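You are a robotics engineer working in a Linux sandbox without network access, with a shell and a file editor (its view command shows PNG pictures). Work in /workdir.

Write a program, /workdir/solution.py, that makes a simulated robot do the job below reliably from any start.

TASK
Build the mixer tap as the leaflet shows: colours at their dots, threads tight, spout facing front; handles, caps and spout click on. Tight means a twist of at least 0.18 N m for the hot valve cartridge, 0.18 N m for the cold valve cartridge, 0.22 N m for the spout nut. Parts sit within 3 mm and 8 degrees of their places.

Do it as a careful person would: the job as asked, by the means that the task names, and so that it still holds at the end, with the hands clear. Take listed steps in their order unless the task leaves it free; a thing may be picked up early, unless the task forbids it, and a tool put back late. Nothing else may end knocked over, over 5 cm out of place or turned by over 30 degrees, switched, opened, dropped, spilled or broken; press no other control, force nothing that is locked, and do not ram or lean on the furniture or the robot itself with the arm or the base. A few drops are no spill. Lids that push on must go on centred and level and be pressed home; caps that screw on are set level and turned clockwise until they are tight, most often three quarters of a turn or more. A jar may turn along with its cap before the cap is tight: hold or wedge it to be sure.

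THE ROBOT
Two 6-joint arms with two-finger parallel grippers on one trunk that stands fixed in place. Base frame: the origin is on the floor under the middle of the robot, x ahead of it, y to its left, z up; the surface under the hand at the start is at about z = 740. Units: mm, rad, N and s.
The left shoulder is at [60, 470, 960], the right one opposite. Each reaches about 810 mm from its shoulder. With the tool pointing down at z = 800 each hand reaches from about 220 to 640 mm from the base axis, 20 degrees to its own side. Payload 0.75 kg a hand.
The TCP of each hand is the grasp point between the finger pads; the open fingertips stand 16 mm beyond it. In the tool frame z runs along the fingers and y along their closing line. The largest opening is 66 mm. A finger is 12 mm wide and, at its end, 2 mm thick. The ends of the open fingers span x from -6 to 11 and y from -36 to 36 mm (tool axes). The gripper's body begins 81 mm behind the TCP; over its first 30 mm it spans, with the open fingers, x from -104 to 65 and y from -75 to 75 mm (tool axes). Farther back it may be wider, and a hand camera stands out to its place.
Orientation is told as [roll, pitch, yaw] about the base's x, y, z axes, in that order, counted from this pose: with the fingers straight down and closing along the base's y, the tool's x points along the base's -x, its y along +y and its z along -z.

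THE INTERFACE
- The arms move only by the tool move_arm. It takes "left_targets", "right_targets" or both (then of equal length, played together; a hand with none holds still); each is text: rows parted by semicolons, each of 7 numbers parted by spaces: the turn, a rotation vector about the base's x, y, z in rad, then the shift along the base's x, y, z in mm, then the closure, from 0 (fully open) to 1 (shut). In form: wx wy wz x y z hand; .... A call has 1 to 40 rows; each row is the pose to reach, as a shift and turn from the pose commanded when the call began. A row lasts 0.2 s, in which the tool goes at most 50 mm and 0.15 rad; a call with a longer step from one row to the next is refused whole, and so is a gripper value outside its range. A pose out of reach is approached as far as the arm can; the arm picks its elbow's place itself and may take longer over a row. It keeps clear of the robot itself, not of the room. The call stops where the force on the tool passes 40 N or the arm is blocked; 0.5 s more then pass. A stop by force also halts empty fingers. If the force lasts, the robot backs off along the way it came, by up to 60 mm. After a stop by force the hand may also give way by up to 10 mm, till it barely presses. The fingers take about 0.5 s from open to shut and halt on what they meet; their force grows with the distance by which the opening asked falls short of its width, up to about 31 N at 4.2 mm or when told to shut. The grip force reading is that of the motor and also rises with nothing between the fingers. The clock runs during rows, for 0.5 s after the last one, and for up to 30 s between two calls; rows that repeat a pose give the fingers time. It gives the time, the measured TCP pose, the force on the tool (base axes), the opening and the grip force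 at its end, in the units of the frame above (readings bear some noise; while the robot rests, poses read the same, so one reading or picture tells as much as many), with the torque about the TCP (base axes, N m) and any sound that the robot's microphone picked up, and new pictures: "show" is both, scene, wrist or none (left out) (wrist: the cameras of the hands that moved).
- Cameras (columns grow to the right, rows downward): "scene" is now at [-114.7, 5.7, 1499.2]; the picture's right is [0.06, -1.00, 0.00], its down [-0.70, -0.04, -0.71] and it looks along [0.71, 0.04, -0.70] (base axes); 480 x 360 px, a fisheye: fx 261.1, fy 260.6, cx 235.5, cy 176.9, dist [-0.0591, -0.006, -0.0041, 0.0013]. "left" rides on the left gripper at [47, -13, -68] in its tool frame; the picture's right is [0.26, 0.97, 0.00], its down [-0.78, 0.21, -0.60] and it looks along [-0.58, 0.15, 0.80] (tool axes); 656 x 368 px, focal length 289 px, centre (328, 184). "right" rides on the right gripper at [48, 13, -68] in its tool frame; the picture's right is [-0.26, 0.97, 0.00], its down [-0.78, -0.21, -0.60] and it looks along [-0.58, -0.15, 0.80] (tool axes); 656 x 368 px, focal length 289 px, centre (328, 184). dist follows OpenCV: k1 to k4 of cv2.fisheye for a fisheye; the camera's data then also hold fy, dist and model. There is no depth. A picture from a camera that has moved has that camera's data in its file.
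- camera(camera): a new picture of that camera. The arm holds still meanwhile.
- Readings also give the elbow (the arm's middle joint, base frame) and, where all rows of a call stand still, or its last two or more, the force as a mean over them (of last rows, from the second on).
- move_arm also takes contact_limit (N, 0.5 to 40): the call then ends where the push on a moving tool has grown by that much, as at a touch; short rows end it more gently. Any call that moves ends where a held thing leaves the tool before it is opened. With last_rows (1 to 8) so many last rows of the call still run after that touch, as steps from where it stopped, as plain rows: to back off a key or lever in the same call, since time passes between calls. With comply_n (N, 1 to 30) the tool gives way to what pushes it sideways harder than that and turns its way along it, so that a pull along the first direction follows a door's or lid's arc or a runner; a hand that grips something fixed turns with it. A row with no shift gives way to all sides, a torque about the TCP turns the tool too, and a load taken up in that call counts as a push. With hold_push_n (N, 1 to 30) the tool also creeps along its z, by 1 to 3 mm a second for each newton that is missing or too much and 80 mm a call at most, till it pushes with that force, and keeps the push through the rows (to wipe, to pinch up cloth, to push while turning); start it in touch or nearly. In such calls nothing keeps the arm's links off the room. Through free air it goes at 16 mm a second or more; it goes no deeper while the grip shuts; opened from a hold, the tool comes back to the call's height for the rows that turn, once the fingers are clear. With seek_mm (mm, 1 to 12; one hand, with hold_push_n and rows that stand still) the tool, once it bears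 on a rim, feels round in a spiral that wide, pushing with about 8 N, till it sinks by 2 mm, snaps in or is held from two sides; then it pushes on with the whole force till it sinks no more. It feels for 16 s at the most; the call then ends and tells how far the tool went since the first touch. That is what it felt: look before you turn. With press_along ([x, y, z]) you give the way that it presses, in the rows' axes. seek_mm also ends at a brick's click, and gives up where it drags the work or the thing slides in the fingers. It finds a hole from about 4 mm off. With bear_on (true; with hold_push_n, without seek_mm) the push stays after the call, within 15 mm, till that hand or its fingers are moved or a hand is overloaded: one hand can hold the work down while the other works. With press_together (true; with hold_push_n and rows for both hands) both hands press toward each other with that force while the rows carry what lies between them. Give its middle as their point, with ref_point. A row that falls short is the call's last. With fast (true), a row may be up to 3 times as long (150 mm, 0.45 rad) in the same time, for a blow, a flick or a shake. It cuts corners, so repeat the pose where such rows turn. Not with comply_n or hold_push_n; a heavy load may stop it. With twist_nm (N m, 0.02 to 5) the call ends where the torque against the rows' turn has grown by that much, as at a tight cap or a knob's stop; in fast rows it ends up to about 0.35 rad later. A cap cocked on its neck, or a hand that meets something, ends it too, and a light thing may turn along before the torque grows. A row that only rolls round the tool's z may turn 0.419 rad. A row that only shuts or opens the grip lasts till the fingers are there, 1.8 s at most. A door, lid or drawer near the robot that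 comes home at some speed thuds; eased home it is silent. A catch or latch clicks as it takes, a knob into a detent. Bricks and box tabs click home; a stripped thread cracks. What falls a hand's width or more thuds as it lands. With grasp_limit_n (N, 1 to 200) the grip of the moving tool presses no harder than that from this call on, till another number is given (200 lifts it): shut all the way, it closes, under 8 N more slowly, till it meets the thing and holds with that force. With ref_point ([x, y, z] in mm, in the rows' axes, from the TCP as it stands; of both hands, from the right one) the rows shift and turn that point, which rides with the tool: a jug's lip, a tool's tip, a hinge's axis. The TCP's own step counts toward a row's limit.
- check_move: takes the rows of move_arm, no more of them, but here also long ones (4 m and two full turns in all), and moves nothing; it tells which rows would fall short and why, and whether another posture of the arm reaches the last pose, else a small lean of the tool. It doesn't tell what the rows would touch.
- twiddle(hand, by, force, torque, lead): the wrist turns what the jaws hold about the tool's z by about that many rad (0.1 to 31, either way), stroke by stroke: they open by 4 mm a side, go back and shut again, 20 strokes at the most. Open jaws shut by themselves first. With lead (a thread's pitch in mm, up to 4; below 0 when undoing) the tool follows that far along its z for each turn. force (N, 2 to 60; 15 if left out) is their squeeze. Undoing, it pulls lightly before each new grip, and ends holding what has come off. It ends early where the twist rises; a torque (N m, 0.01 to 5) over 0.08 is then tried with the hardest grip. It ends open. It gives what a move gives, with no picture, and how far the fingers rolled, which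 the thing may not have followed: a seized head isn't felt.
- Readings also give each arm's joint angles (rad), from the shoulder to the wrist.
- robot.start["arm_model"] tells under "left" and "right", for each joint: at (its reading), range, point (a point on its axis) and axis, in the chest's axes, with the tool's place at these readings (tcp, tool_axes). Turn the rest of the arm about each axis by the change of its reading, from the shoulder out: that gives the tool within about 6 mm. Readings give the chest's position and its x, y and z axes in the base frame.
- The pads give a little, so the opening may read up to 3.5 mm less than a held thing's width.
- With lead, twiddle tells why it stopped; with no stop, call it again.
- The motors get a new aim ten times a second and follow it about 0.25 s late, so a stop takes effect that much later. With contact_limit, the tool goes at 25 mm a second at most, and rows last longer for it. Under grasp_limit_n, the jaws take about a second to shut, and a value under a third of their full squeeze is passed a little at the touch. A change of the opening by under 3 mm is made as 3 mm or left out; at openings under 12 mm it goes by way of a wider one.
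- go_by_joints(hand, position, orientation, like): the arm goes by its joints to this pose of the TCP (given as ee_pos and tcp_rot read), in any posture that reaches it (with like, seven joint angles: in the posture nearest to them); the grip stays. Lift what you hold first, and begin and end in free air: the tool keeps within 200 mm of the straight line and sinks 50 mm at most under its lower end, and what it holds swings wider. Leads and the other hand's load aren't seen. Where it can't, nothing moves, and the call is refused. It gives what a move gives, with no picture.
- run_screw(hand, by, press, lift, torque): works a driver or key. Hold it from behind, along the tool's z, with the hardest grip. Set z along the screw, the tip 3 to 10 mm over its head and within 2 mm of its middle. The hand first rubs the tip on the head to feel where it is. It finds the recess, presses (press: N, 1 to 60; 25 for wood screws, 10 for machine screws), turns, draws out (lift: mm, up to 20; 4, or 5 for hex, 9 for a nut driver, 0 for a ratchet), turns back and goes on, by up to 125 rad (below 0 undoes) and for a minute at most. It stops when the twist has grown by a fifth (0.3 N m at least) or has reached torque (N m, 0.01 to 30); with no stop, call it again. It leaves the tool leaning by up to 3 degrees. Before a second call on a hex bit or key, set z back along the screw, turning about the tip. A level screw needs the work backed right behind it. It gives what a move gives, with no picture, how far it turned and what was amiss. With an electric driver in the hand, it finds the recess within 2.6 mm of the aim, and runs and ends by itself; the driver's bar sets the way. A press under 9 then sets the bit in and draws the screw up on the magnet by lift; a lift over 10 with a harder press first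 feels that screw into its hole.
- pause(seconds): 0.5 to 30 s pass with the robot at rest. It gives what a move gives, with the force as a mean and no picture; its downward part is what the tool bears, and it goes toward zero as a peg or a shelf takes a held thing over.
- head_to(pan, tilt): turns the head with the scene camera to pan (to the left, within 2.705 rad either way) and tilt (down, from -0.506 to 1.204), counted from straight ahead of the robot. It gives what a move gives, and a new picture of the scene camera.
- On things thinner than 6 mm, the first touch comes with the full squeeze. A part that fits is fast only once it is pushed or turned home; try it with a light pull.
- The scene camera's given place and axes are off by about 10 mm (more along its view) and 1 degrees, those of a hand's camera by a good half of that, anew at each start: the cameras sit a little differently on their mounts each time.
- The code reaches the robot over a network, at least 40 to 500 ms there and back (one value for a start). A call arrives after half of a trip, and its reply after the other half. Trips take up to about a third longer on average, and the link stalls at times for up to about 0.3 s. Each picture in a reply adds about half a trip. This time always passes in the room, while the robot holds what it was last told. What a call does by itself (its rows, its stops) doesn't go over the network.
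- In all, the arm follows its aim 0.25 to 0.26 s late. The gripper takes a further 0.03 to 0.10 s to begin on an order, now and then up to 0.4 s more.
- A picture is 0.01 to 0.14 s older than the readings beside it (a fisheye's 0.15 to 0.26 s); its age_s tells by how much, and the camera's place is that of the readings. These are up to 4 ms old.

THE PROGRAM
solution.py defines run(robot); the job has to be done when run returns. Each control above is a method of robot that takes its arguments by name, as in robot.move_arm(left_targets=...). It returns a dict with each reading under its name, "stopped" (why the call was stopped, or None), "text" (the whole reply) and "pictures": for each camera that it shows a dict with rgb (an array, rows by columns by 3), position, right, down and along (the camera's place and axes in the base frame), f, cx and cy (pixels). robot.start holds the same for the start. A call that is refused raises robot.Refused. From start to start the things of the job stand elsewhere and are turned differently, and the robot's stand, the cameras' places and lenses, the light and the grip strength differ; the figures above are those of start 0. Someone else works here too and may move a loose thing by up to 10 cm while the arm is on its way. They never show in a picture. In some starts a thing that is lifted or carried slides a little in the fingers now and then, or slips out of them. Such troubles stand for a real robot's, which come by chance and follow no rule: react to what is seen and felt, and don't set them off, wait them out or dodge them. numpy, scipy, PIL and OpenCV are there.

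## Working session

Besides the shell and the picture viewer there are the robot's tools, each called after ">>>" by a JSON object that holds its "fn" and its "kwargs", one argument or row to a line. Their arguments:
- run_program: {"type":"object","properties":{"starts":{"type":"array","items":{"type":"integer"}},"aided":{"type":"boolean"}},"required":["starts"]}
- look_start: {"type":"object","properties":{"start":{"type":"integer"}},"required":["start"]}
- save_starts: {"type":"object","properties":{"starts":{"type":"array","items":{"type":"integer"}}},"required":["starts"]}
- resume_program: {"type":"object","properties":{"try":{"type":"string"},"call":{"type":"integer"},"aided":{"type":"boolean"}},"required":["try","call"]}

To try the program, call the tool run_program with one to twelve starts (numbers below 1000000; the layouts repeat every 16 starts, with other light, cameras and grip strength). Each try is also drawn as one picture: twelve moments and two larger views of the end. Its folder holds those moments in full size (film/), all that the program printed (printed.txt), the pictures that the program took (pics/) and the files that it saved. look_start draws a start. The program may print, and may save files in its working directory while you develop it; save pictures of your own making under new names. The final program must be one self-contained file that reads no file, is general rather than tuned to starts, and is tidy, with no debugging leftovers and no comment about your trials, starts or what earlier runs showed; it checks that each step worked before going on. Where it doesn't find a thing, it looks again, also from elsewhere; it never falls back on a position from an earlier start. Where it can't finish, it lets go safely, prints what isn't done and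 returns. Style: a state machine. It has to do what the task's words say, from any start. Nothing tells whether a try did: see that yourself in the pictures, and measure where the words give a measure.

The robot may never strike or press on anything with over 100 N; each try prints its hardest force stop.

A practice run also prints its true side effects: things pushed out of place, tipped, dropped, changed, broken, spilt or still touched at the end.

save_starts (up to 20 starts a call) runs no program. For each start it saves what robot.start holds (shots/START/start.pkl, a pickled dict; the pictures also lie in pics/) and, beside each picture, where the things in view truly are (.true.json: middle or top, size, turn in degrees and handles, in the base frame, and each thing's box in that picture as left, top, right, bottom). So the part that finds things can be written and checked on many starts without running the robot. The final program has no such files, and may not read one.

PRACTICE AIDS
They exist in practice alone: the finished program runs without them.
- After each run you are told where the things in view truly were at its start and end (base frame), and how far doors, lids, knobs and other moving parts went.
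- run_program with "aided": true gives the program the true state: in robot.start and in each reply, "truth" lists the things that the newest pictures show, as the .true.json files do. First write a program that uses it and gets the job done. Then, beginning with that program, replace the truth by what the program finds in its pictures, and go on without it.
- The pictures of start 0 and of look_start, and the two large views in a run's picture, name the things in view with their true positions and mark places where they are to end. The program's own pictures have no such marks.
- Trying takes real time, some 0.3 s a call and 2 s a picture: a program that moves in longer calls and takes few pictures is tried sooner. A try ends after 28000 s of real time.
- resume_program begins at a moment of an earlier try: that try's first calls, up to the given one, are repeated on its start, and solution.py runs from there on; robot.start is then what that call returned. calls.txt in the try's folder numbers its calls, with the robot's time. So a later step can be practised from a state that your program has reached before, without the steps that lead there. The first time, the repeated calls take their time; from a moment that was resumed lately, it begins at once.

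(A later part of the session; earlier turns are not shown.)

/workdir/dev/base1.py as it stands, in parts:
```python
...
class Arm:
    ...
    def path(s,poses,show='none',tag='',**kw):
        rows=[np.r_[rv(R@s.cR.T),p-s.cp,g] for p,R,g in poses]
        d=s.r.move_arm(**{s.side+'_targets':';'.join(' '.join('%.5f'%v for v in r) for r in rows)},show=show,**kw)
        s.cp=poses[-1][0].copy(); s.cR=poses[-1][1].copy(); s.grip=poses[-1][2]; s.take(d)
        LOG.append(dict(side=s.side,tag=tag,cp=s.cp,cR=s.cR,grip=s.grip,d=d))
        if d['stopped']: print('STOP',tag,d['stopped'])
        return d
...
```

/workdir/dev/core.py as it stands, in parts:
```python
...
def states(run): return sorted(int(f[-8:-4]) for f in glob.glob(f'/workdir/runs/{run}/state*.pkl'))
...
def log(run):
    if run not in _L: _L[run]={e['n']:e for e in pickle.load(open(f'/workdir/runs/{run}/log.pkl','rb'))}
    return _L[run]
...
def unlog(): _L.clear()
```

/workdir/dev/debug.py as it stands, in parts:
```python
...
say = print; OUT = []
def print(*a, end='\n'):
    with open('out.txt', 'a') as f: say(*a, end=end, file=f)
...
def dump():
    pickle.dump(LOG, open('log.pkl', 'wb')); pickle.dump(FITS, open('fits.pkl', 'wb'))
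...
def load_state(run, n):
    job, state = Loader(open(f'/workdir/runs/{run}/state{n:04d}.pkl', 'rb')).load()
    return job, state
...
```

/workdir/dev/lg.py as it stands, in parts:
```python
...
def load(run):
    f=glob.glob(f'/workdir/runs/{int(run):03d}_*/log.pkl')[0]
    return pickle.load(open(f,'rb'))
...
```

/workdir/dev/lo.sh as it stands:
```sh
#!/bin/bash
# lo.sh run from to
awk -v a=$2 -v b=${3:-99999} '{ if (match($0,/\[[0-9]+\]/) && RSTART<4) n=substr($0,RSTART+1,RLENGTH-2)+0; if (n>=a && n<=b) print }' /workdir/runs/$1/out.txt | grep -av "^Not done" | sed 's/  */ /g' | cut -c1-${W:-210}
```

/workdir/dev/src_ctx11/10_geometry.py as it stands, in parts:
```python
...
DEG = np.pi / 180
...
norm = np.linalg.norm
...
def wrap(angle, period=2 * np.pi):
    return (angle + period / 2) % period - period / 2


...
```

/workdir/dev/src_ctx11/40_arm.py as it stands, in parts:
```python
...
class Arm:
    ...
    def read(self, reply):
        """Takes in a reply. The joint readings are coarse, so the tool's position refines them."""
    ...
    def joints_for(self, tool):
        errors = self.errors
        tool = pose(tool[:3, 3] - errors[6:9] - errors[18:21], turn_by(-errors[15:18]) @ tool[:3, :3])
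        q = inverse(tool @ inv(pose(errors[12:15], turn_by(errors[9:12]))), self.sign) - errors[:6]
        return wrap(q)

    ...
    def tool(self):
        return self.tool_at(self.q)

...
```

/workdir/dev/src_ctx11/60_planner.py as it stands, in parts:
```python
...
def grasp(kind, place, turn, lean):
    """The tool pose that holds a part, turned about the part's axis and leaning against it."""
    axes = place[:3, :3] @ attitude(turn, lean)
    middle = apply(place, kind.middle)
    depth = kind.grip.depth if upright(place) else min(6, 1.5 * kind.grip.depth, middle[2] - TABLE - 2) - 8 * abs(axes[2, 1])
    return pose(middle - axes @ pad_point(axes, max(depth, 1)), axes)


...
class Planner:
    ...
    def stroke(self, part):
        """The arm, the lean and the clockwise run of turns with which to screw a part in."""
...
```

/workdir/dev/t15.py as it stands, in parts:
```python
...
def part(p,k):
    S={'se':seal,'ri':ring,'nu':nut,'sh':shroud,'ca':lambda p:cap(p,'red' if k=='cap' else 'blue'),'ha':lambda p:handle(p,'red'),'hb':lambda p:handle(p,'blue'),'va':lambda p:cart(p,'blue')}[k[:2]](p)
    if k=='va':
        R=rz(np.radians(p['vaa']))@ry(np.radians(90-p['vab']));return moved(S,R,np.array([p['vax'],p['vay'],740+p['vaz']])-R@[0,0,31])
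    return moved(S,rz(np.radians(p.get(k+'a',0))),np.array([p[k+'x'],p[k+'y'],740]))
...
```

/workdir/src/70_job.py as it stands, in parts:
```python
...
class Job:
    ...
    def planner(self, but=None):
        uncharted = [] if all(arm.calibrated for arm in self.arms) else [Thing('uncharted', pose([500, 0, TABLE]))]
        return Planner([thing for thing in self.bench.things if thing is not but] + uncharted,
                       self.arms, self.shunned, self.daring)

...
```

```bash
cd /workdir && sed -n 60,137p src/10_geometry.py; cat src/40_arm.py
```

```text
def upright(place):
    return place[2, 2] > .9


def level(place):
    return abs(place[2, 2]) > .9


def raised(frame, height):
    return pose(UP * height) @ frame


def displacement(twist, pivot):
    """The motion that turns by twist[:3] about the pivot and shifts it by twist[3:]."""
    rotation = turn_by(twist[:3])
    return pose(pivot + twist[3:] - rotation @ pivot, rotation)


def twist_of(motion, pivot):
    return np.r_[turn_of(motion), apply(motion, pivot) - pivot]


def spread(degrees, millimetres):
    """The covariance of a twist with these standard deviations."""
    return np.diag(np.r_[np.ones(3) * degrees * DEG, np.ones(3) * millimetres] ** 2)


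def attitude(heading, lean):
    """The tool's axes when the camera faces the heading and the fingers lean that way."""
    return rz(heading) @ ry(-lean) @ FINGERS_DOWN


# ---------------------------------------------------------------- kinematics

UPPER_ARM, FOREARM, HAND, ELBOW_OFFSET = 305.84, 300.04, 199.73, 0.19597
LONGEST = 600.0
JOINT_LOW = np.array([-2.9, -1.7, 0.1, -2.9, 0.2, -3.0])
JOINT_HIGH = np.array([2.9, 1.22, 3.0, 2.9, 2.15, 3.0])
JOINT_MARGIN = np.array([.06, .02, .06, .06, .06, .06])


def shoulder(sign):
    return np.array([60.0, 470.0 * sign, 960.0])


def forward(q, sign):
    waist, upper, fore = rz(-sign * q[0]), q[1] + ELBOW_OFFSET, q[1] + q[2]
    wrist = waist @ [UPPER_ARM * np.sin(upper) + FOREARM * np.sin(fore), 0,
                     UPPER_ARM * np.cos(upper) + FOREARM * np.cos(fore)]
    axes = waist @ ry(fore) @ rz(-sign * q[3]) @ ry(q[4]) @ rz(-sign * q[5])
    return pose(shoulder(sign) + wrist + HAND * axes[:, 2], axes)


def forearm(q, sign):
    """Points along the underside of the forearm, in the tool's frame."""
    towards_elbow = (rz(sign * q[5]) @ ry(-q[4]) @ rz(sign * q[3])) @ -UP
    return np.outer(np.arange(30, FOREARM, 20), towards_elbow) - HAND * UP - 45 * forward(q, sign)[2, :3]


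def inverse(tool, sign):
    """The joint angles for a tool pose; beyond its reach the arm is stretched towards it."""
    wrist = tool[:3, 3] - HAND * tool[:3, 2] - shoulder(sign)
    length = np.clip(norm(wrist), 50, LONGEST)
    azimuth, slope = bearing(wrist), np.arctan2(norm(wrist[:2]), wrist[2])
    upper = slope - np.arccos((UPPER_ARM ** 2 + length ** 2 - FOREARM ** 2) / (2 * UPPER_ARM * length))
    fore = slope + np.arccos((FOREARM ** 2 + length ** 2 - UPPER_ARM ** 2) / (2 * FOREARM * length))
    rest = (rz(azimuth) @ ry(fore)).T @ tool[:3, :3]
    return np.array([-sign * azimuth, upper - ELBOW_OFFSET, fore - upper + ELBOW_OFFSET,
                     -sign * bearing(rest[:, 2]), np.arccos(np.clip(rest[2, 2], -1, 1)),
                     -sign * np.arctan2(rest[2, 1], -rest[2, 0])])


def slopes(function, at, pivot, step=1e-4):
    """The twist about the pivot that each argument of a pose-valued function gives."""
    back = inv(function(at))
    return np.array([twist_of(function(at + d) @ back, pivot) for d in step * np.eye(len(at))]).T / step


# ---------------------------------------------------------------- one arm

OPENING = 66.0
STIFFNESS = np.array([45.0, 265.0, 227.0, 10.0, 37.0, 10.0]) * 1000

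# The arm's errors: joint zeros, the shoulder's place, the tool's mount, and a rest that depends on the posture.
ERROR_SPREAD = np.r_[np.array([2.5, .7, .7, 3, 3, 4]) * DEG, 20, 20, 3,
                     [.3 * DEG] * 3, [.5] * 3, [.15 * DEG] * 3, [.5] * 3]
POSTURAL = slice(15, 21)


def friction(q):
    """How far each joint's command lies off the joint at rest, and how much farther it must lie to move it."""
    stretch = UPPER_ARM * np.sin(q[1] + ELBOW_OFFSET) + FOREARM * np.sin(q[1] + q[2])
    return (np.array([0, 1 - .055 * stretch, -6.5, 0, -1, 0]) / 1000,
            np.array([2.5, 8 + .02 * stretch, 7, 2, 3, 2]) / 1000)


class Setback(Exception):
    """A step did not go as planned."""


class Arm:
    """An arm that learns its own errors from what its camera sees and steers round its friction."""

    def __init__(self, robot, side):
        self.robot, self.side, self.sign = robot, side, 1 if side == 'left' else -1
        self.errors, self.doubt = np.zeros(len(ERROR_SPREAD)), np.diag(ERROR_SPREAD ** 2)
        self.opening, self.trim, self.snapped = OPENING, np.zeros(6), False
        self.read(robot.start)
        self.command = self.last_sighting = self.q
        self.adrift, self.calibrated = True, False
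        picture = robot.start['pictures'][side]
        self.eye = camera_of(picture) @ forward(self.q, self.sign)
        self.gain = np.ones(3)

    def read(self, reply):
        """Takes in a reply. The joint readings are coarse, so the tool's position refines them."""
        q, position = np.delete(reply[self.side + '_joint angles'], 2), np.array(reply[self.side + '_ee_pos'])
        lever = slopes(lambda angles: forward(angles, self.sign), q, position)[3:]
        miss = position - forward(q, self.sign)[:3, 3]
        self.q = q + lever.T @ np.linalg.solve(lever @ lever.T + 200 ** 2 * np.eye(3), miss)
        self.width = reply[self.side + '_width']
        self.force = np.array(reply[self.side + '_wrist_force'])
        self.snapped |= any(sound in reply.get('text', '') for sound in ('snap', 'click'))
        self.reply = reply

    def tool_at(self, q, errors=None):
        errors = self.errors if errors is None else errors
        tool = forward(q + errors[:6], self.sign) @ pose(errors[12:15], turn_by(errors[9:12]))
        return pose(tool[:3, 3] + errors[6:9] + errors[18:21], turn_by(errors[15:18]) @ tool[:3, :3])

    def joints_for(self, tool):
        errors = self.errors
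        tool = pose(tool[:3, 3] - errors[6:9] - errors[18:21], turn_by(-errors[15:18]) @ tool[:3, :3])
        q = inverse(tool @ inv(pose(errors[12:15], turn_by(errors[9:12]))), self.sign) - errors[:6]
        return wrap(q)

    @property
    def tool(self):
        return self.tool_at(self.q)

    @property
    def camera(self):
        """Takes the base frame to the camera's axes."""
        return self.eye @ inv(self.tool)

    def radial(self, point):
        return bearing(point[:2] - shoulder(self.sign)[:2])

    # ------------------------------------------------------------ moving

    def send(self, commands, pace=1.0, **options):
        """Commands the joints through these angles, in rows as long as the pace allows."""
        path = [self.command]
        for target in commands:
            start, count = path[-1], 1
            while True:
                steps = list(np.linspace(start, target, count + 1))
                tools = [forward(q, self.sign) for q in steps]
                stride = max(max(norm(a[:3, 3] - b[:3, 3]) / 48, norm(turn_of(a @ inv(b))) / .145)
                             for a, b in zip(tools, tools[1:])) / pace
                if stride <= 1:
                    break
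                count = max(count + 1, int(count * stride))
            path += steps[1:]
        path = path[1:] + path[-1:]
        for first in range(0, len(path), 40):
            piece, origin = path[first:first + 40], forward(self.command, self.sign)
            rows = [np.r_[twist_of(forward(q, self.sign) @ inv(origin), origin[:3, 3]), 1 - self.opening / OPENING]
                    for q in piece]
            text = ';'.join(' '.join(f'{value:.5f}' for value in row) for row in rows)
            self.read(self.robot.move_arm(**{self.side + '_targets': text}, **options))
            self.command = piece[-1]
            if self.reply['stopped'] or 'out of reach' in self.reply['text']:
                self.command, self.adrift = self.q, True
                raise Setback(f"the {self.side} arm was stopped: {self.reply['stopped'] or 'out of reach'}")

    def lead(self, path, torque):
        """The commands that draw the joints along a path, each ahead of its joint by the friction's play."""
        commands, q = [], self.q
        for target in path:
            sag, play = friction(target)
            moving = np.abs(target - q) > .0008
            way = np.where(moving, np.sign(target - q), np.tanh(torque / 500))
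            commands.append(target + sag + play * way + torque / STIFFNESS)
            q = np.where(moving, target, q)
        return commands

    def follow(self, path, pace=1.0):
        """Goes along a path of joint angles through free air."""
        self.trim = np.zeros(6)
        self.send(self.lead(path, np.zeros(6)), pace)
        if np.abs(self.q - path[-1]).max() > .08:
            self.adrift = True
            raise Setback(f'the {self.side} arm fell short')

    def anchor(self, q):
        """Goes to these joint angles by an absolute order, from which all later ones count."""
        tool = forward(q, self.sign)
        angles = Rotation.from_matrix(tool[:3, :3] @ FINGERS_DOWN).as_euler('xyz')
        self.read(self.robot.go_by_joints(hand=self.side, position=list(tool[:3, 3]), orientation=list(angles),
                                          like=list(np.insert(q, 2, 0))))
        self.command, self.adrift = q, False

    def line(self, tool, start=None):
        """Joint angles along the straight way to a pose."""
        start = self.tool if start is None else start
        twist = twist_of(tool @ inv(start), start[:3, 3])
        count = int(max(norm(twist[:3]) / .1, norm(twist[3:]) / 15)) + 1
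        tools = [displacement(twist * k / count, start[:3, 3]) @ start for k in range(1, count + 1)]
        return [self.joints_for(tool).clip(JOINT_LOW, JOINT_HIGH) for tool in tools]

    def glide(self, tool, pace=.4):
        self.follow(self.line(tool), pace)

    def fine(self, q, twist, pivot):
        """The change of the shoulder's and the wrist's joints that best gives a twist, above all its shift."""
        weights, used, change = np.r_[10, 10, 10, 1, 1, 1.0], [1, 3, 4, 5], np.zeros(6)
        lever = slopes(self.tool_at, q, pivot) * weights[:, None]
        change[used] = np.linalg.lstsq(lever[:, used], twist * weights, rcond=None)[0]
        return np.clip(change, -.08, .08)

    def steer(self, tool, point, kept=(0, 2)):
        """A small exact move: the shoulder lowers a point of the tool, and the wrist keeps it over its place."""
        miss = twist_of(tool @ inv(self.tool), apply(self.tool, point))
        miss[5] = min(miss[5], 0)
        change = self.fine(self.q, miss, apply(tool, point))
        target = self.q + change
        command = self.lead([target], np.zeros(6))[0] + self.trim
        command[list(kept)] = self.command[list(kept)]
        if change[1] > .0008:
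            command[1] = max(command[1] - .002, self.command[1] + change[1])
        else:
            command[1] = min(self.command[1], self.q[1] + friction(self.q)[0][1] + .012)
        self.send([command], .1)
        self.trim[3:] = np.clip(self.trim[3:] + .4 * (target - self.q)[3:], -.015, .015)

    def relax(self):
        """Stops pressing on anything."""
        self.send([self.q + friction(self.q)[0]], .1)

    def miss(self, tool, point):
        return apply(self.tool, point) - apply(tool, point)

    def settle(self, tool, point, slack):
        """Steers a point of the tool down onto its place."""
        heights = [np.inf] * 2
        for _ in range(6):
            *aside, above = self.miss(tool, point)
            if above < 1 and norm(aside) < slack - min(above, 0) / 3 or 3 < above > heights[-2] - 2:
                break
            heights.append(above)
            self.steer(tool, point)
        *aside, above = self.miss(tool, point)
        if norm(aside) > 2.5 or above > 3:
            raise Setback(f'the {self.side} hand did not get to its place')

    def come(self, tool, point, slack=.7):
        """Lowers a point of the tool onto its place. The waist and the elbow, which stick most, arrive first."""
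        q = self.joints_for(tool)
        for height in 4, 12:
            self.glide(self.tool_at(q + self.fine(q, np.r_[0, 0, 0, (height + 8) * UP], apply(tool, point))))
            self.steer(raised(tool, height), point, kept=())
            self.settle(tool, point, slack)
            if self.miss(tool, point)[2] > -4.5:
                break

    def sink(self, tool, point):
        """Lowers a point of the tool till it is at its place or bears on something, and tells how far above it is."""
        above, stalls = self.miss(tool, point)[2], 0
        while above > .5 and stalls < 2:
            self.steer(raised(tool, max(above - 4, -1)), point)
            above, before = self.miss(tool, point)[2], above
            stalls = stalls + 1 if before - above < .6 else 0
        return above

    def press(self, point, most):
        """Presses a point of the tool down ever harder till something snaps. The elbow is left to its friction."""
        start, base, (sag, play) = self.tool, self.q, friction(self.q)
        down = self.fine(base, np.r_[0, 0, 0, -UP], apply(start, point))
        lever, brace = -slopes(self.tool_at, base, apply(start, point))[5], np.zeros(6)
        for force in range(6, most + 1, 3):
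            if self.snapped:
                break
            target = base - down * self.miss(start, point)[2]
            brace += (target - self.q) * [.5, 0, 0, .5, .5, 0]
            torque = force * lever
            self.send([target + brace + sag + play * np.tanh(torque / 500) * [1, 1, -.2, 1, 1, 1] + torque / STIFFNESS], .1)

    def bear(self, tools, point, force, pace=.1):
        """Goes through some poses while a point of the tool presses down with a force."""
        path = [self.joints_for(tool) for tool in tools]
        self.send(self.lead(path, -force * slopes(self.tool_at, path[-1], apply(tools[-1], point))[5]), pace)

    def draw(self, start, point, height):
        """Draws a point of the tool straight up out of a hole. Where it binds, it eases off and then pulls harder."""
        for pull in 3, 6, 9, 12, 17, 22, 27:
            rise, before = self.miss(start, point)[2], -np.inf
            while rise > before + 3:
                if rise > height:
                    return
                self.bear([raised(start, rise + step) for step in (1.5, 9)], point, -pull)
                rise, before = self.miss(start, point)[2], rise
            self.follow([self.q], .2)
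        raise Setback(f'the {self.side} hand cannot draw the part out')

    def set_fingers(self, opening, **options):
        self.opening = opening
        self.send([self.command], **options)

    def holds(self, grip):
        return self.opening == 0 and grip.width * grip.squash - 6 < self.width < grip.width + 3

    def close(self, grip):
        self.set_fingers(0, grasp_limit_n=grip.force)
        if not self.holds(grip):
            raise Setback(f'the {self.side} fingers did not close well on the part')

    @property
    def twist(self):
        """The torque in N m that the hand exerts about the upright, from how far its last joint lags."""
        return abs((self.command - self.q)[5] * STIFFNESS[5] / 1000 / self.tool[2, 2])

    # ------------------------------------------------------------ seeing

    def look(self):
        picture = self.robot.camera(camera=self.side)['pictures'][self.side]
        view = View(picture['rgb'] * self.gain, picture['f'], [picture['cx'] - .5, picture['cy'] - .5])
        view.hidden = view.cover(finger_shapes(self.width, 75), self.eye, 4)
        return view

    def find_own_fingers(self, view):
        """Learns how the camera sits from where it sees the fingers."""
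        twists, hand = [np.r_[0, 0, 0, shift] for shift in product((0, 9, -9), repeat=3)], np.zeros(3)
        for reaches in (40, 30, 25, 20, 15, 10), (6, 4, 3, 2, 2), (3, 2, 2):
            matches = []
            for twist in twists:
                view.hidden = view.cover(finger_roots(self.width), self.eye @ displacement(twist, hand), 2)
                matches.append(fit(view, finger_shapes(self.width), self.eye, hand, spread(.4, 6), reaches, twist))
            twists = [match.twist for match in matches]
        found = [match for match in matches if match.share > .8 and match.count > 50]
        if found:
            self.eye = self.eye @ displacement(max(found, key=lambda match: match.share).twist, hand)
        return bool(found)

    def sight(self, view, shapes, pivot, looseness=np.zeros((6, 6)), reach=12, least=.5, **search):
        """Finds shapes near their expected place and learns from it. Gives their own displacement, or None."""
        kept = np.exp(-norm(self.q - self.last_sighting) ** 2 / .5)
        fading = np.ones(len(self.errors))
        fading[POSTURAL] = kept
        self.errors, self.last_sighting = self.errors * fading, self.q
        self.doubt = self.doubt * np.outer(fading, fading) + np.diag(ERROR_SPREAD ** 2 * (1.02 - fading ** 2) * (fading < 1))
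        lever = -slopes(lambda errors: self.tool_at(self.q, errors), self.errors, pivot)
        expected = lever @ self.doubt @ lever.T + looseness + spread(.03, .05)
        match = locate(view, shapes, self.camera, pivot, expected, reach, **search)
        if match.share < least or match.count < 15:
            return None
        gain = self.doubt @ lever.T @ inv(expected)
        seen = self.camera @ displacement(match.twist, pivot)
        self.errors = self.errors + gain @ match.twist
        self.doubt = self.doubt - gain @ (expected - inv(match.information)) @ gain.T
        return inv(self.camera) @ seen

    def viewpoint(self, target, heading, lean, distance, row=100):
        """The tool pose from which the camera has the target in that row of its picture."""
        axes, ray = attitude(heading, lean), np.array([0, (row - 184) / 289, 1])
        return pose(target - axes @ apply(inv(self.eye), ray / norm(ray) * distance), axes)
```

```bash
cd /workdir && W=200 dev/lo.sh 077_start109 440 646 | grep -av "fit see_body" | head -50; cat > dev/t112.py <<'E'
exec(open('/workdir/dev/core.py').read())
run='077_start109'; L=log(run)
S=[(k,load_state(run,k)[1]) for k in states(run)]
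k=[k for k,s in S if s=='screw'][2]; job,st=load_state(run,k); part=job.placed
for arms in ([job.arms[0]],[job.arms[1]]):
    pl=job.planner(part); pl.arms=arms; s=pl.stroke(part); say(k,s.cost,s.arm and s.arm.side,s.lean/DEG,np.array(s.turns)/DEG)
    for t in s.turns: q=s.arm.joints_for(grasp(part.kind,part.place,t,s.lean)); say('  ',q)
_,arm,lean,turns=job.planner(part).stroke(part); side=arm.side
for n in list(range(700,720))+list(range(812,845))+list(range(985,1011)):
    d=L[n]['d']
    if side+'_width' in d: say(n,L[n]['name'],d[side+'_width'],d[side+'_gripper_force'],np.array(d[side+'_torque']),np.array(d[side+'_wrist_force']),np.array(d[side+'_joint angles'])[[4,5,6]],[t['yaw'] for t in d.get('truth',[]) if 'nut' in t['name']])
E
python3 dev/t112.py
```

```text
 [443] stroke z-0.4 9 7 9 15 26 
 [455] stroke z-0.8 12 17 24 28 29 [463] t=894 INSPECT blue cartridge
 [465] fit measure 0.82 63 r[-0.9 0.1 -0. ] t[-0.2 -0. -1.2]
 [467] fit measure 0.82 64 r[0.8 2.4 0. ] t[-0.6 0.4 -0. ]
 measured blue cartridge (array([-0.1, 1. , -0. ]), array([-0.1, 0. , -1. ]))
 truth [('hot valve cartridge', [540.0, 76.0, 809.0], 0, 97.0), ('cold valve cartridge', [540.0, -76.0, 809.0], 0, 144.0)]
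[467] t=903 CHOOSE gland ring
 plan left 3.7 at [648. 122. 744.] pick h140 l-30 put h121 l-30 to [543. -9. 798.] cpu 0.2
[467] t=903 FETCH gland ring
 [471] fit see_part 1.00 96 r[-0. 0. 0.] t[-0.1 1.7 -0.2]
 [474] come miss [-1.1 0.5 -1.8] a0.3
 [475] close w 32.8
[476] t=931 CARRY gland ring
 [478] fit see_held 0.82 97 r[ 0.1 -1.7 0.1] t[-0.2 0.1 0.8]
[478] t=934 INSERT gland ring
 [481] come foot [ 0.9 0.2 68.6] tilt 0.6
 [482] fit see_held 0.91 108 r[ 0.1 -0.8 0.1] t[-0.3 0.1 1. ]
 [483] sink foot [-0.9 1.1 64.7] tilt 0.3
 [486] settle foot [-0.4 -0.3 62.9] tilt 0.7
 [490] sink foot [ 0.4 -0.5 57.7] tilt 0.8
[490] t=949 RELEASE gland ring
[493] t=954 INSPECT gland ring
 [495] fit measure 0.95 76 r[ 0.4 -0.2 0. ] t[ 0.2 -0.4 0.5]
 [497] fit measure 0.96 76 r[-0. -0.5 0. ] t[0. 0.5 0.9]
 measured gland ring (array([ 0.1, -0.4, 0. ]), array([ 0.4, -0.4, 0.3]))
 truth [('nylon gland ring', [540.0, 0.0, 801.0], 0, 112.0)]
[497] t=963 CHOOSE nut
 plan right 3.0 at [ 668. -119. 753.] pick h50 l40 put h11 l40 to [543. -9. 794.] cpu 0.2
[497] t=963 FETCH nut
 [501] fit see_part 0.74 96 r[ 0. -0.1 0. ] t[-0.6 -0.4 0.2]
 [504] come miss [-0.4 -0.3 -1.6] a0.4
 [505] close w 42.8
[506] t=990 CARRY nut
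 [508] fit see_held 0.84 124 r[ 0.1 -0.6 -0.1] t[0. 0.1 0.7]
[508] t=995 INSERT nut
 [512] come foot [-1.2 -0.7 66.8] tilt 0.5
 [513] fit see_held 0.81 120 r[-0.1 -0.6 -0.1] t[-0. -0. 0.9]
 [513] sink foot [-1.3 -0.7 66.6] tilt 0.5
 [517] settle foot [ 0.4 -0.3 65.9] tilt 0.3
 [521] sink foot [-0.7 -0.2 53.6] tilt 0.4
[521] t=1011 RELEASE nut
[524] t=1015 INSPECT nut
 [526] fit measure 0.84 90 r[-0.5 -0. 0. ] t[-0. -0.4 0.5]
 [528] fit measure 0.86 87 r[0. 0.4 0. ] t[-0.3 -0. 0.3]
 measured nut (array([-0.2, 0.2, 0. ]), array([ 0.1, -0. , 0. ]))
 truth [('spout nut', [540.0, 0.0, 804.0], 0, 177.0)]
[528] t=1022 SCREW nut

 [532] stroke z-0.2 3(xy1.9) 15(xy1.9) 
 [540] stroke z-1.1 3 2(xy1.6) 
528 7.521790057399611 left 29.999999999999996 [-10. -20. -30. -40. -50.]
   [ 0.89  1.09  0.65 -0.43  1.    0.85]
   [ 0.87  1.03  0.78 -0.35  0.88  0.65]
   [ 0.84  0.99  0.85 -0.24  0.79  0.41]
   [ 0.81  0.97  0.88 -0.11  0.75  0.14]
   [ 0.78  0.97  0.88  0.04  0.75 -0.15]
528 7.021153356770504 right 29.999999999999996 [-310. -320. -330. -340. -350.]
   [ 0.76  0.95  0.93  0.11  0.7  -0.13]
   [ 0.79  0.95  0.93 -0.05  0.7   0.16]
   [ 0.82  0.97  0.9  -0.19  0.75  0.44]
   [ 0.85  1.    0.83 -0.3   0.83  0.69]
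   [ 0.87  1.06  0.72 -0.38  0.96  0.89]
700 move_arm 54.2 0.0 [ 0.1  -0.05  0.  ] [-2.7 -2.5  1.1] [ 0.1   0.69 -0.13] [176.0]
701 move_arm 43.2 20.1 [-0.17  0.12  0.03] [2.8 2.1 6.9] [ 0.1   0.68 -0.13] [176.0]
702 move_arm 43.2 19.8 [ 0.15 -0.11  0.06] [-5.4 -6.  -1.5] [-0.19  0.73  0.44] [157.0]
703 move_arm 43.2 19.5 [ 0.15 -0.13  0.07] [-5.3 -7.1 -1. ] [-0.38  0.94  0.89] [138.0]
704 move_arm 54.0 0.1 [ 0.09 -0.04  0.07] [-5.7 -7.4  0.4] [-0.38  0.94  0.9 ] [138.0]
705 move_arm 54.0 0.1 [-0.14  0.12  0.01] [ 5.2  6.5 -0.9] [ 0.09  0.7  -0.12] [138.0]
706 move_arm 54.0 0.0 [-0.09  0.   -0.02] [ 6.4  7.3 -2.1] [ 0.1   0.71 -0.12] [138.0]
707 move_arm 54.0 0.0 [ 0.02 -0.03  0.03] [-3.  -2.9  0.9] [ 0.1   0.69 -0.14] [138.0]
708 move_arm 54.0 0.0 [-0.03  0.12  0.05] [-4.1 -4.5  2.5] [ 0.1   0.68 -0.13] [138.0]
709 move_arm 43.6 20.2 [-0.08 -0.19 -0.05] [-8.3 -6.7  2.6] [ 0.11  0.68 -0.14] [138.0]
710 move_arm 43.6 20.0 [ 0.15 -0.1   0.06] [-4.3 -5.4 -0.8] [-0.19  0.72  0.43] [119.0]
711 move_arm 43.6 19.6 [ 0.04 -0.05  0.09] [-3.9 -7.7  0.2] [-0.38  0.94  0.89] [99.0]
712 move_arm 53.6 0.1 [ 0.12 -0.07  0.05] [-5.6 -7.   0.2] [-0.38  0.94  0.9 ] [99.0]
713 move_arm 53.6 0.1 [ 0.06 -0.07 -0.05] [-2.7 -2.5 -1.3] [ 0.1   0.71 -0.13] [99.0]
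714 move_arm 53.6 0.1 [-0.11  0.08  0.02] [ 7.7  6.7 -1.8] [ 0.1   0.71 -0.13] [99.0]
715 move_arm 53.6 0.1 [ 0.   -0.02 -0.02] [-4.7 -4.4  2.4] [ 0.1   0.7  -0.13] [99.0]
716 move_arm 53.6 0.0 [-0.09  0.07  0.  ] [-2.7 -1.7  2.2] [ 0.1   0.69 -0.13] [99.0]
717 move_arm 53.6 0.1 [-0.1   0.11  0.  ] [ 0.  -0.1  1.8] [ 0.1   0.68 -0.13] [99.0]
718 move_arm 53.6 0.2 [ 0.04 -0.11 -0.02] [-2.5 -1.9  1.9] [ 0.1   0.69 -0.13] [99.0]
719 move_arm 42.4 21.6 [0.25 0.05 0.03] [-6.9 -7.6  1.8] [ 0.1   0.69 -0.13] [98.0]
812 move_arm 54.0 0.1 [ 0.06 -0.12 -0.02] [-0.1  0.3 -3.5] [ 0.1   0.7  -0.13] [169.0]
813 move_arm 54.0 0.1 [-0.11  0.1  -0.01] [ 1.2 -0.1  2.3] [ 0.1   0.68 -0.14] [169.0]
814 move_arm 54.0 0.0 [-0.09  0.09  0.02] [-0.8 -1.6  1.4] [ 0.1   0.67 -0.13] [169.0]
815 move_arm 43.6 19.4 [0.12 0.21 0.08] [-1.3 -1.   3.1] [ 0.1   0.67 -0.12] [169.0]
816 move_arm 42.4 19.3 [0.06 0.07 0.35] [-1.3 -2.5  1. ] [-0.2   0.72  0.43] [169.0]
817 move_arm 43.2 18.1 [ 0.07 -0.03  0.14] [ -9.2 -10.5   1.1] [-0.38  0.94  0.9 ] [169.0]
818 move_arm 54.0 0.1 [ 0.05 -0.01  0.06] [-5.3 -7.3  1.5] [-0.38  0.94  0.9 ] [169.0]
819 move_arm 54.0 0.1 [-0.08  0.08  0.01] [ 4.9  4.2 -1.5] [ 0.09  0.69 -0.13] [169.0]
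820 move_arm 54.0 0.0 [ 0.09 -0.06  0.  ] [ 1.1  1.9 -3.4] [ 0.1   0.7  -0.13] [169.0]
821 move_arm 54.0 0.0 [-0.12  0.07  0.01] [1.  0.3 2.2] [ 0.1   0.67 -0.13] [169.0]
822 move_arm 54.0 0.1 [-0.17  0.09  0.01] [-0.9  0.3  1.7] [ 0.11  0.65 -0.14] [169.0]
823 move_arm 54.0 0.1 [-0.02  0.05  0.  ] [-0.5 -1.   1.7] [ 0.11  0.65 -0.14] [169.0]
824 move_arm 43.6 19.8 [-0.18  0.12  0.04] [-2.3 -3.1  7.3] [ 0.11  0.66 -0.13] [169.0]
825 move_arm 42.4 19.0 [ 0.07 -0.11  0.31] [-6.1 -7.3 -1.1] [-0.2   0.72  0.43] [169.0]
826 move_arm 43.2 18.3 [ 0.03 -0.01  0.14] [-6.1 -8.2  0.2] [-0.39  0.94  0.9 ] [168.0]
827 move_arm 54.0 0.2 [ 0.06 -0.05  0.03] [-6.1 -7.2  0.3] [-0.39  0.94  0.9 ] [168.0]
828 move_arm 54.0 0.0 [-0.12  0.11  0.02] [ 6.5  6.3 -1.3] [ 0.1   0.69 -0.13] [168.0]
829 move_arm 54.0 0.1 [ 0.   -0.07  0.01] [ 4.4  4.3 -2. ] [ 0.1   0.7  -0.13] [168.0]
830 move_arm 54.0 0.0 [ 0.08 -0.04 -0.01] [-6.4 -6.3  1.5] [ 0.1   0.67 -0.13] [168.0]
831 move_arm 54.0 0.1 [-0.13  0.1   0.01] [-5.6 -4.2  1.9] [ 0.1   0.65 -0.13] [168.0]
832 move_arm 54.0 0.0 [-0.05 -0.03  0.  ] [ 1.  -1.1  2.2] [ 0.11  0.65 -0.14] [168.0]
833 move_arm 54.0 0.0 [ 0.12 -0.08  0.  ] [-2.9 -4.  -0.3] [ 0.11  0.67 -0.14] [168.0]
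834 move_arm 43.6 20.0 [0.03 0.1  0.07] [ 0.8 -0.1  0.4] [ 0.11  0.67 -0.14] [168.0]
835 move_arm 42.4 19.3 [ 0.17 -0.03  0.4 ] [-4.5 -5.6  0.2] [-0.2   0.72  0.43] [168.0]
836 move_arm 43.2 18.3 [0.12 0.   0.11] [-8.7 -8.8 -0.1] [-0.39  0.93  0.91] [168.0]
837 move_arm 54.0 0.0 [-0.05  0.04 -0.04] [-4.3 -6.2  1.7] [-0.39  0.93  0.91] [168.0]
838 move_arm 54.0 0.0 [ 0.08 -0.08 -0.04] [-2.  -2.4 -1.2] [ 0.1   0.7  -0.13] [168.0]
839 move_arm 54.0 0.2 [ 0.07 -0.1   0.02] [ 1.1  1.2 -3.5] [ 0.1   0.7  -0.13] [168.0]
840 move_arm 54.0 0.0 [ 0.11 -0.12 -0.05] [-7.1 -6.7  2. ] [ 0.1   0.68 -0.13] [168.0]
841 move_arm 54.0 0.0 [-0.14  0.09  0.01] [-7.2 -6.7  2.7] [ 0.1   0.67 -0.13] [168.0]
842 move_arm 43.6 19.6 [-0.14  0.19  0.03] [ 0.1 -0.9  3.7] [ 0.1   0.66 -0.14] [168.0]
843 move_arm 42.4 20.0 [ 0.22 -0.05  0.4 ] [-5.5 -8.5  0.2] [-0.21  0.73  0.44] [168.0]
844 move_arm 43.2 18.8 [ 0.1  -0.08  0.09] [-7.1 -7.9 -1. ] [-0.38  0.94  0.89] [168.0]
985 move_arm 54.4 0.0 [ 0.13 -0.1  -0.01] [-5.9 -6.3  0.9] [ 0.1   0.67 -0.13] [166.0]
986 move_arm 54.4 0.2 [-0.11  0.08  0.01] [-2.4 -1.8  1.6] [ 0.1   0.64 -0.13] [166.0]
987 move_arm 54.4 0.1 [-0.11  0.06  0.  ] [2.9 3.4 0.2] [ 0.1   0.64 -0.13] [166.0]
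988 move_arm 54.4 0.0 [0.   0.01 0.02] [-0.4 -0.5  0.7] [ 0.1   0.64 -0.13] [166.0]
989 move_arm 43.6 19.8 [-0.15  0.14  0.08] [1.7 1.1 5.2] [ 0.1   0.65 -0.13] [166.0]
990 move_arm 42.2 19.2 [ 0.24 -0.02  0.34] [ -7.8 -10.    1.3] [-0.21  0.73  0.45] [166.0]
991 move_arm 43.4 19.0 [0.06 0.06 0.16] [-4.3 -4.3  0.8] [-0.39  0.93  0.9 ] [166.0]
992 move_arm 54.4 0.0 [ 0.    0.05 -0.01] [-1.6 -1.7  0.6] [-0.4   0.94  0.92] [166.0]
993 move_arm 54.4 0.1 [-0.08  0.07  0.03] [ 6.2  4.4 -1.5] [ 0.1   0.69 -0.13] [166.0]
994 move_arm 54.4 0.1 [ 0.05  0.03 -0.01] [ 1.6  1.8 -3.1] [ 0.1   0.7  -0.12] [166.0]
995 move_arm 54.4 0.1 [-0.06  0.09  0.02] [0.5 0.6 1.6] [ 0.09  0.66 -0.12] [166.0]
996 move_arm 54.4 0.0 [-0.15  0.07  0.04] [-0.9 -0.4  2.4] [ 0.09  0.64 -0.12] [166.0]
997 move_arm 54.4 0.0 [ 0.08 -0.09  0.01] [-4.3 -3.7  0.7] [ 0.09  0.64 -0.12] [166.0]
998 move_arm 43.4 21.6 [-0.2   0.19  0.05] [-1.4 -2.6  6.3] [ 0.09  0.65 -0.12] [166.0]
999 move_arm 42.2 18.7 [0.28 0.06 0.31] [-7.5 -9.   0.7] [-0.21  0.72  0.45] [166.0]
1000 move_arm 43.2 18.7 [ 0.14 -0.06  0.2 ] [-7.2 -9.3  0.9] [-0.39  0.94  0.9 ] [166.0]
1001 move_arm 54.2 0.1 [-0.08  0.13 -0.05] [1.8 2.2 1.8] [-0.39  0.94  0.91] [166.0]
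1002 move_arm 54.2 0.0 [-0.03  0.02  0.03] [ 1.   1.2 -1.5] [ 0.09  0.69 -0.12] [166.0]
1003 move_arm 54.2 0.0 [ 0.05 -0.1  -0.03] [ 0.6  0.4 -3.4] [ 0.09  0.69 -0.12] [166.0]
1004 move_arm 54.2 0.1 [-0.1   0.1  -0.02] [2.7 1.6 1.6] [ 0.09  0.65 -0.12] [166.0]
1005 move_arm 54.2 0.0 [-0.09  0.12 -0.01] [-2.8 -2.8  2.3] [ 0.09  0.64 -0.12] [166.0]
1006 move_arm 54.2 0.0 [ 0.03 -0.08 -0.04] [-5.2 -5.2  1.8] [ 0.09  0.64 -0.13] [166.0]
1007 move_arm 43.6 19.7 [-0.14  0.19  0.11] [-2.  -3.5  7. ] [ 0.09  0.64 -0.13] [166.0]
1008 move_arm 42.2 19.0 [0.3  0.09 0.33] [-5.2 -8.   0.1] [-0.21  0.72  0.45] [166.0]
1009 move_arm 43.4 18.9 [0.15 0.01 0.19] [-6.8 -9.8  0.7] [-0.39  0.93  0.9 ] [166.0]
1010 move_arm 54.4 0.0 [0.08 0.02 0.02] [-5.2 -7.   1.9] [-0.4   0.94  0.91] [166.0]
```

```bash
cd /workdir && cat dev/tight.py | head -40; cat dev/x_tight.py | head -40; cat > dev/t113.py <<'E'
exec(open('/workdir/dev/core.py').read())
import re
out=[]
for d in sorted(sum([glob.glob(f'/workdir/runs/{p}*') for p in sys.argv[2:]],[]))[int(sys.argv[1])::2]:
    run=os.path.basename(d); txt=open(d+'/out.txt').read(); L=log(run)
    for m in re.finditer(r'\[(\d+)\] t=\d+ SCREW (.*)\n((?:.*\n)*?.*?)(?=\[\d+\] t=\d+ [A-Z])',txt):
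        n0,name=int(m.group(1)),m.group(2).strip()
        try: job,st=load_state(run,n0)
        except Exception as e: continue
        if st!='screw': continue
        word={'nut':'spout nut','red cartridge':'hot valve','blue cartridge':'cold valve'}[name]; rows=[]
        for s in re.finditer(r'\[(\d+)\] stroke z\S+ ([^\[\nA-Z]*)',m.group(3)):
            n=int(s.group(1))+1; vals=[int(re.match(r'\d+',v).group()) for v in s.group(2).split()]
            side=[k for k in L[n]['kw'] if k.endswith('targets')][0].split('_')[0]; arm=[a for a in job.arms if a.side==side][0]
            for i,v in enumerate(vals):
                a,b=L[n+i]['d'],L[n+i+1]['d']; arm.read(b)
                ya,yb=[next((t for t in x.get('truth',[]) if word in t['name']),None) for x in (a,b)]
                tq,F=np.array(b[side+'_torque']),np.array(b[side+'_wrist_force']); tool=arm.tool
                tz=(tq+np.cross(tool[:3,3]-job.placed.middle,F)/1000)[2]
                rows.append((n+i+1,i,v/100,tq[2],tz,(wrap((ya['yaw']-yb['yaw'])*DEG)/DEG) if ya and yb else np.nan,yb['centre'][2] if yb else np.nan,np.arccos(-tool[2,2])/DEG,b[side+'_gripper_force'],norm(F[:2])))
        if rows: out.append((run,name,np.array(rows)))
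    unlog()
pickle.dump(out,open(f'/tmp/screw{sys.argv[1]}.pkl','wb'))
E
(timeout 570 python3 dev/t113.py 0 053 059 061 062 070 071 077 & timeout 570 python3 dev/t113.py 1 053 059 061 062 070 071 077; wait); ls -la /tmp/screw*
```

```text
import sys,glob,re,pickle,numpy as np
run=sys.argv[1]
for d in sorted(glob.glob(f'/workdir/runs/{run}_start*')):
    txt=open(d+'/out.txt',errors='ignore').read()
    L={e['n']:e for e in pickle.load(open(d+'/log.pkl','rb'))}
    out=[]
    for m in re.finditer(r'\[(\d+)\] t=\d+ SCREW ([a-z ]+)\n(.*?)\[(\d+)\] t=\d+ (INSPECT|RECOVER)',txt,re.S):
        a,b=int(m[1]),int(m[4]); vals=re.sub(r'\[\d+\] stroke z\S+','',' '.join(l for l in m[3].split('\n') if 'stroke' in l))
        vals=re.sub(r'\(z[^)]*\)','',vals).split()
        side='left' if any('left_targets' in L[n]['kw'] for n in range(b-5,b)) else 'right'
        tq=[round(L[n]['d'][side+'_torque'][2]*100) for n in range(b-8,b-1) if side+'_torque' in L[n]['d']]
        out.append(f"{m[2][:4]}{'!' if m[5]!='INSPECT' else ''} {' '.join(vals[-4:])} | Tz max {max(tq)}")
    print(d[-2:],' ; '.join(out))
CAP[0] = 3300
def probe(self):
    part = self.placed; best = None; JOB[0] = self
    for arm in self.arms:
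        for lean in np.arange(0, 5) * 5 * DEG:
            for turn in np.arange(36) * NOTCH:
                for sg in (1, -1):
                    tool = grasp(part.kind, part.place, turn, sg * lean); P = self.planner(part); c = P.effort(arm, tool) + 12 * lean
                    if best is None or c < best[0]:
                        c += P.crowding(arm, tool, part)
                        if best is None or c < best[0]: best = c, arm, tool, sg * lean, turn
    c, arm, tool, lean, turn = best; say('probe', part.name, arm.side, 'lean', round(lean / DEG))
    self.use(arm); arm.opening = part.kind.opening; self.travel(self.approach(tool)); self.see_body(arm.look())
    point = apply(inv(tool), part.middle); arm.come(raised(tool, 1), point, .7); arm.set_fingers(0, grasp_limit_n=200); arm.relax()
    key = part.name.split()[-1]
    def yaw():
        self.robot.camera(camera='scene'); ts = [t for t in SPY[0].truth if key in t['name'] and abs(t['centre'][1] - part.middle[1]) < 40]
        if not ts: arm.look(); ts = [t for t in SPY[0].truth if key in t['name'] and abs(t['centre'][1] - part.middle[1]) < 40]
        return f"{ts[0]['yaw']:.0f}" if ts else None
    t0 = arm.tool; say('yaw', yaw())
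    for way, count in WAYS:
        out = []; say(way, end=' ')
        for k in range(count):
            cmd = arm.command.copy(); cmd[5] -= arm.sign * way; arm.send([cmd], 1)
            say(end=' ' + f"{arm.twist * 100:.0f}/h{turn_of(arm.tool @ inv(t0))[2] / DEG:.0f}/y{yaw()}")
        say()
    arm.relax(); arm.set_fingers(part.kind.opening); arm.glide(self.approach(arm.tool))
    return State.END
def guarded(self):
    try: return probe(self)
    except Setback as e: say('probe ended:', str(e)[:60]); return State.END
Job.inspect = guarded
WAYS = [(-.04, 14), (.04, 19)]
-rw-r--r-- 1 agent agent 473677 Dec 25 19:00 /tmp/screw0.pkl
-rw-r--r-- 1 agent agent 493891 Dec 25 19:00 /tmp/screw1.pkl
```

```bash
cd /workdir && cat > dev/t114.py <<'E'
import pickle,numpy as np
np.set_printoptions(precision=2,suppress=True,linewidth=200)
D=pickle.load(open('/tmp/screw0.pkl','rb'))+pickle.load(open('/tmp/screw1.pkl','rb'))
for kind,home in (('nut',798),('cartridge',809)):
    free=[];tight=[];ends=[]
    for run,name,R in D:
        if kind not in name: continue
        ok=~np.isnan(R[:,5])
        if ok.mean()<.9: continue
        cum=np.cumsum(np.nan_to_num(R[:,5])); left=cum[-1]-cum
        free.append(R[(left>60)&(R[:,6]<=home+2)]); t=R[(left<4)&(np.abs(R[:,5])<4)]; tight.append(t)
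        ends.append((run,name,len(R),int(cum[-1]),R[-1,6],len(t),R[-6:,2],R[-6:,4],R[-6:,5]))
    F,T=np.vstack(free),np.vstack(tight); print(kind,len(ends),len(F),len(T))
    for c,lab in ((2,'lag'),(3,'tcp'),(4,'axis')):
        print(' ',lab,'free',np.percentile(F[:,c],[50,90,99,99.9,100]),'tight',np.percentile(T[:,c],[0,5,25,50,75,100]))
    print('  total turn',np.percentile([e[3] for e in ends],[0,10,50,90,100]),'stalled rows',np.percentile([e[5] for e in ends],[0,10,50,90,100]))
    for e in sorted(ends,key=lambda e:e[5])[:5]+sorted(ends,key=lambda e:e[5])[-5:]: print('   ',*e)
E
python3 dev/t114.py
```

```text
nut 65 1038 405
  lag free [0.06 0.12 0.18 0.22 0.23] tight [0.   0.02 0.11 0.19 0.28 0.52]
  tcp free [0.05 0.09 0.12 0.12 0.13] tight [-0.1   0.08  0.19  0.3   0.39  0.68]
  axis free [0.06 0.1  0.13 0.15 0.15] tight [-0.1   0.08  0.19  0.29  0.39  0.64]
  total turn [1070.  1081.4 1089.  1104.  1107. ] stalled rows [ 0.  1.  4. 14. 51.]
    053_start50 nut 59 1081 798.0 0 [0.29 0.12 0.22 0.29 0.43 0.43] [0.27 0.01 0.3  0.37 0.55 0.82] [19.  2.  2.  1.  0.  4.]
    071_start97 nut 57 1107 798.0 0 [0.13 0.1  0.06 0.14 0.09 0.45] [0.06 0.06 0.07 0.19 0.16 0.56] [20. 20. 20. 19.  5.  5.]
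    061_start88 nut 56 1090 798.0 0 [0.03 0.05 0.12 0.1  0.27 0.39] [0.05 0.06 0.11 0.1  0.39 0.55] [20. 20. 19. 19. 14.  6.]
    059_start58 nut 56 1088 798.0 1 [0.06 0.1  0.1  0.08 0.37 0.3 ] [0.08 0.04 0.08 0.14 0.55 0.28] [19. 20. 20. 20. 15.  0.]
    053_start49 nut 57 1091 798.0 1 [0.07 0.06 0.18 0.2  0.37 0.06] [0.1  0.06 0.19 0.25 0.47 0.02] [20. 20. 20.  6.  5.  0.]
    077_start117 nut 77 1099 798.0 21 [0.1  0.29 0.05 0.18 0.31 0.2 ] [0.21 0.37 0.04 0.24 0.52 0.51] [0. 0. 0. 0. 0. 0.]
    062_start91 nut 78 1094 798.0 23 [0.25 0.13 0.16 0.09 0.18 0.3 ] [0.42 0.23 0.17 0.17 0.25 0.33] [0. 0. 0. 0. 0. 0.]
    059_start59 nut 79 1079 798.0 24 [0.26 0.03 0.28 0.01 0.16 0.29] [0.41 0.03 0.38 0.07 0.22 0.37] [0. 0. 0. 0. 0. 0.]
    061_start82 nut 86 1099 798.0 25 [0.01 0.07 0.22 0.02 0.01 0.24] [0.25 0.2  0.26 0.21 0.19 0.35] [0. 0. 0. 0. 0. 0.]
    077_start109 nut 108 1086 798.0 51 [0.05 0.07 0.   0.01 0.01 0.01] [0.36 0.18 0.33 0.24 0.35 0.23] [0. 0. 0. 0. 0. 0.]
cartridge 135 3072 547
  lag free [0.06 0.12 0.18 0.23 0.25] tight [0.03 0.14 0.21 0.26 0.32 0.44]
  tcp free [0.05 0.09 0.12 0.13 0.14] tight [0.14 0.24 0.3  0.36 0.41 0.62]
  axis free [0.06 0.1  0.13 0.15 0.15] tight [0.15 0.24 0.31 0.37 0.42 0.58]
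  total turn [ 530. 1081. 1088. 1093. 1108.] stalled rows [ 0.  2.  3.  7. 15.]
    059_start71 blue cartridge 28 560 812.0 0 [0.04 0.07 0.17 0.13 0.03 0.04] [0.08 0.06 0.02 0.07 0.05 0.05] [19. 20. 20. 20. 20. 20.]
    059_start75 blue cartridge 56 1083 809.0 1 [0.03 0.05 0.06 0.28 0.29 0.29] [0.13 0.1  0.04 0.31 0.44 0.4 ] [20. 20. 20. 17.  4.  1.]
    061_start81 blue cartridge 57 1094 809.0 1 [0.12 0.07 0.09 0.27 0.28 0.32] [0.08 0.05 0.06 0.4  0.44 0.46] [19. 21. 19. 14.  4.  0.]
    053_start55 red cartridge 57 1092 809.0 1 [0.02 0.13 0.13 0.3  0.29 0.3 ] [0.03 0.07 0.08 0.43 0.37 0.39] [20. 20. 20. 13.  4.  0.]
    059_start74 blue cartridge 56 1084 809.0 1 [0.1  0.12 0.03 0.26 0.38 0.39] [0.01 0.02 0.05 0.27 0.47 0.49] [20. 20. 20. 18.  4.  1.]
    053_start45 red cartridge 65 1084 809.0 10 [0.23 0.11 0.12 0.11 0.24 0.28] [0.44 0.31 0.22 0.26 0.42 0.43] [1. 0. 0. 1. 0. 0.]
    059_start59 blue cartridge 65 1075 809.0 10 [0.27 0.22 0.11 0.2  0.17 0.27] [0.4  0.42 0.3  0.25 0.15 0.37] [0. 1. 0. 0. 1. 0.]
    061_start77 red cartridge 66 1084 809.0 11 [0.35 0.18 0.19 0.23 0.14 0.25] [0.42 0.39 0.34 0.26 0.17 0.49] [0. 0. 0. 1. 0. 0.]
    077_start109 red cartridge 67 1087 809.0 13 [0.29 0.11 0.03 0.15 0.22 0.31] [0.42 0.35 0.27 0.28 0.46 0.41] [0. 0. 1. 0. 0. 0.]
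    059_start70 red cartridge 77 1092 809.0 15 [0.19 0.16 0.19 0.2  0.26 0.25] [0.42 0.28 0.29 0.25 0.39 0.45] [0. 0. 0. 0. 1. 0.]
```

```bash
cd /workdir && cat > dev/t115.py <<'E'
import pickle,numpy as np
np.set_printoptions(precision=2,suppress=True,linewidth=200)
D=pickle.load(open('/tmp/screw0.pkl','rb'))+pickle.load(open('/tmp/screw1.pkl','rb'))
for kind,need in (('nut',.22),('cartridge',.18)):
  for m0,m1 in ((.12,.06),(.14,.07),(.16,.07)):
    res=[];un=[]
    for run,name,R in D:
        if kind not in name or len(R)<50: continue
        turned=np.arange(1,len(R)+1)*np.radians(20); hit=(R[:,3]>need+np.interp(turned-18.7,[5,12],[m0,m1]))&(turned>.85*18.7); c=np.cumsum(hit)
        if c[-1]>=3:
            k=np.argmax(c>=3); res.append((len(R)-1-k,R[:k+1,3].max(),np.nansum(R[k+1:,5]),k))
        else: un.append((c[-1],R[:,3].max(),len(R)))
    res=np.array(res);un=np.array(un)
    print(kind,m0,'triggered',len(res),'rows earlier',np.percentile(res[:,0],[50,90,100]),'max reading',np.percentile(res[:,1],[0,10,50]),'turn left',np.percentile(res[:,2],[50,90,100]),'rows',res[:,3].max(),'| not yet',len(un),np.bincount(un[:,0].astype(int)),'max',np.percentile(un[:,1],[0,50]),'len',un[:,2].max())
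E
python3 dev/t115.py
```

```text
nut 0.12 triggered 37 rows earlier [ 1.  13.8 45. ] max reading [0.36 0.39 0.48] turn left [0. 2. 3.] rows 67.0 | not yet 28 [ 1  4 23] max [0.29 0.53] len 71.0
nut 0.14 triggered 28 rows earlier [ 0.5 12.2 37. ] max reading [0.4  0.42 0.51] turn left [0. 1. 3.] rows 70.0 | not yet 37 [ 3 12 22] max [0.29 0.51] len 71.0
nut 0.16 triggered 22 rows earlier [ 0.5 10.4 37. ] max reading [0.4  0.42 0.52] turn left [0. 1. 3.] rows 85.0 | not yet 43 [ 3 20 20] max [0.29 0.5 ] len 71.0
cartridge 0.12 triggered 122 rows earlier [ 1.  4. 17.] max reading [0.33 0.37 0.43] turn left [0. 1. 4.] rows 60.0 | not yet 11 [0 2 9] max [0.39 0.46] len 59.0
cartridge 0.14 triggered 109 rows earlier [ 1.  4. 16.] max reading [0.35 0.38 0.45] turn left [0. 1. 4.] rows 62.0 | not yet 24 [ 0  2 22] max [0.38 0.41] len 62.0
cartridge 0.16 triggered 103 rows earlier [ 0.  3. 16.] max reading [0.36 0.39 0.46] turn left [0. 1. 4.] rows 64.0 | not yet 30 [ 0  7 23] max [0.37 0.41] len 64.0
```

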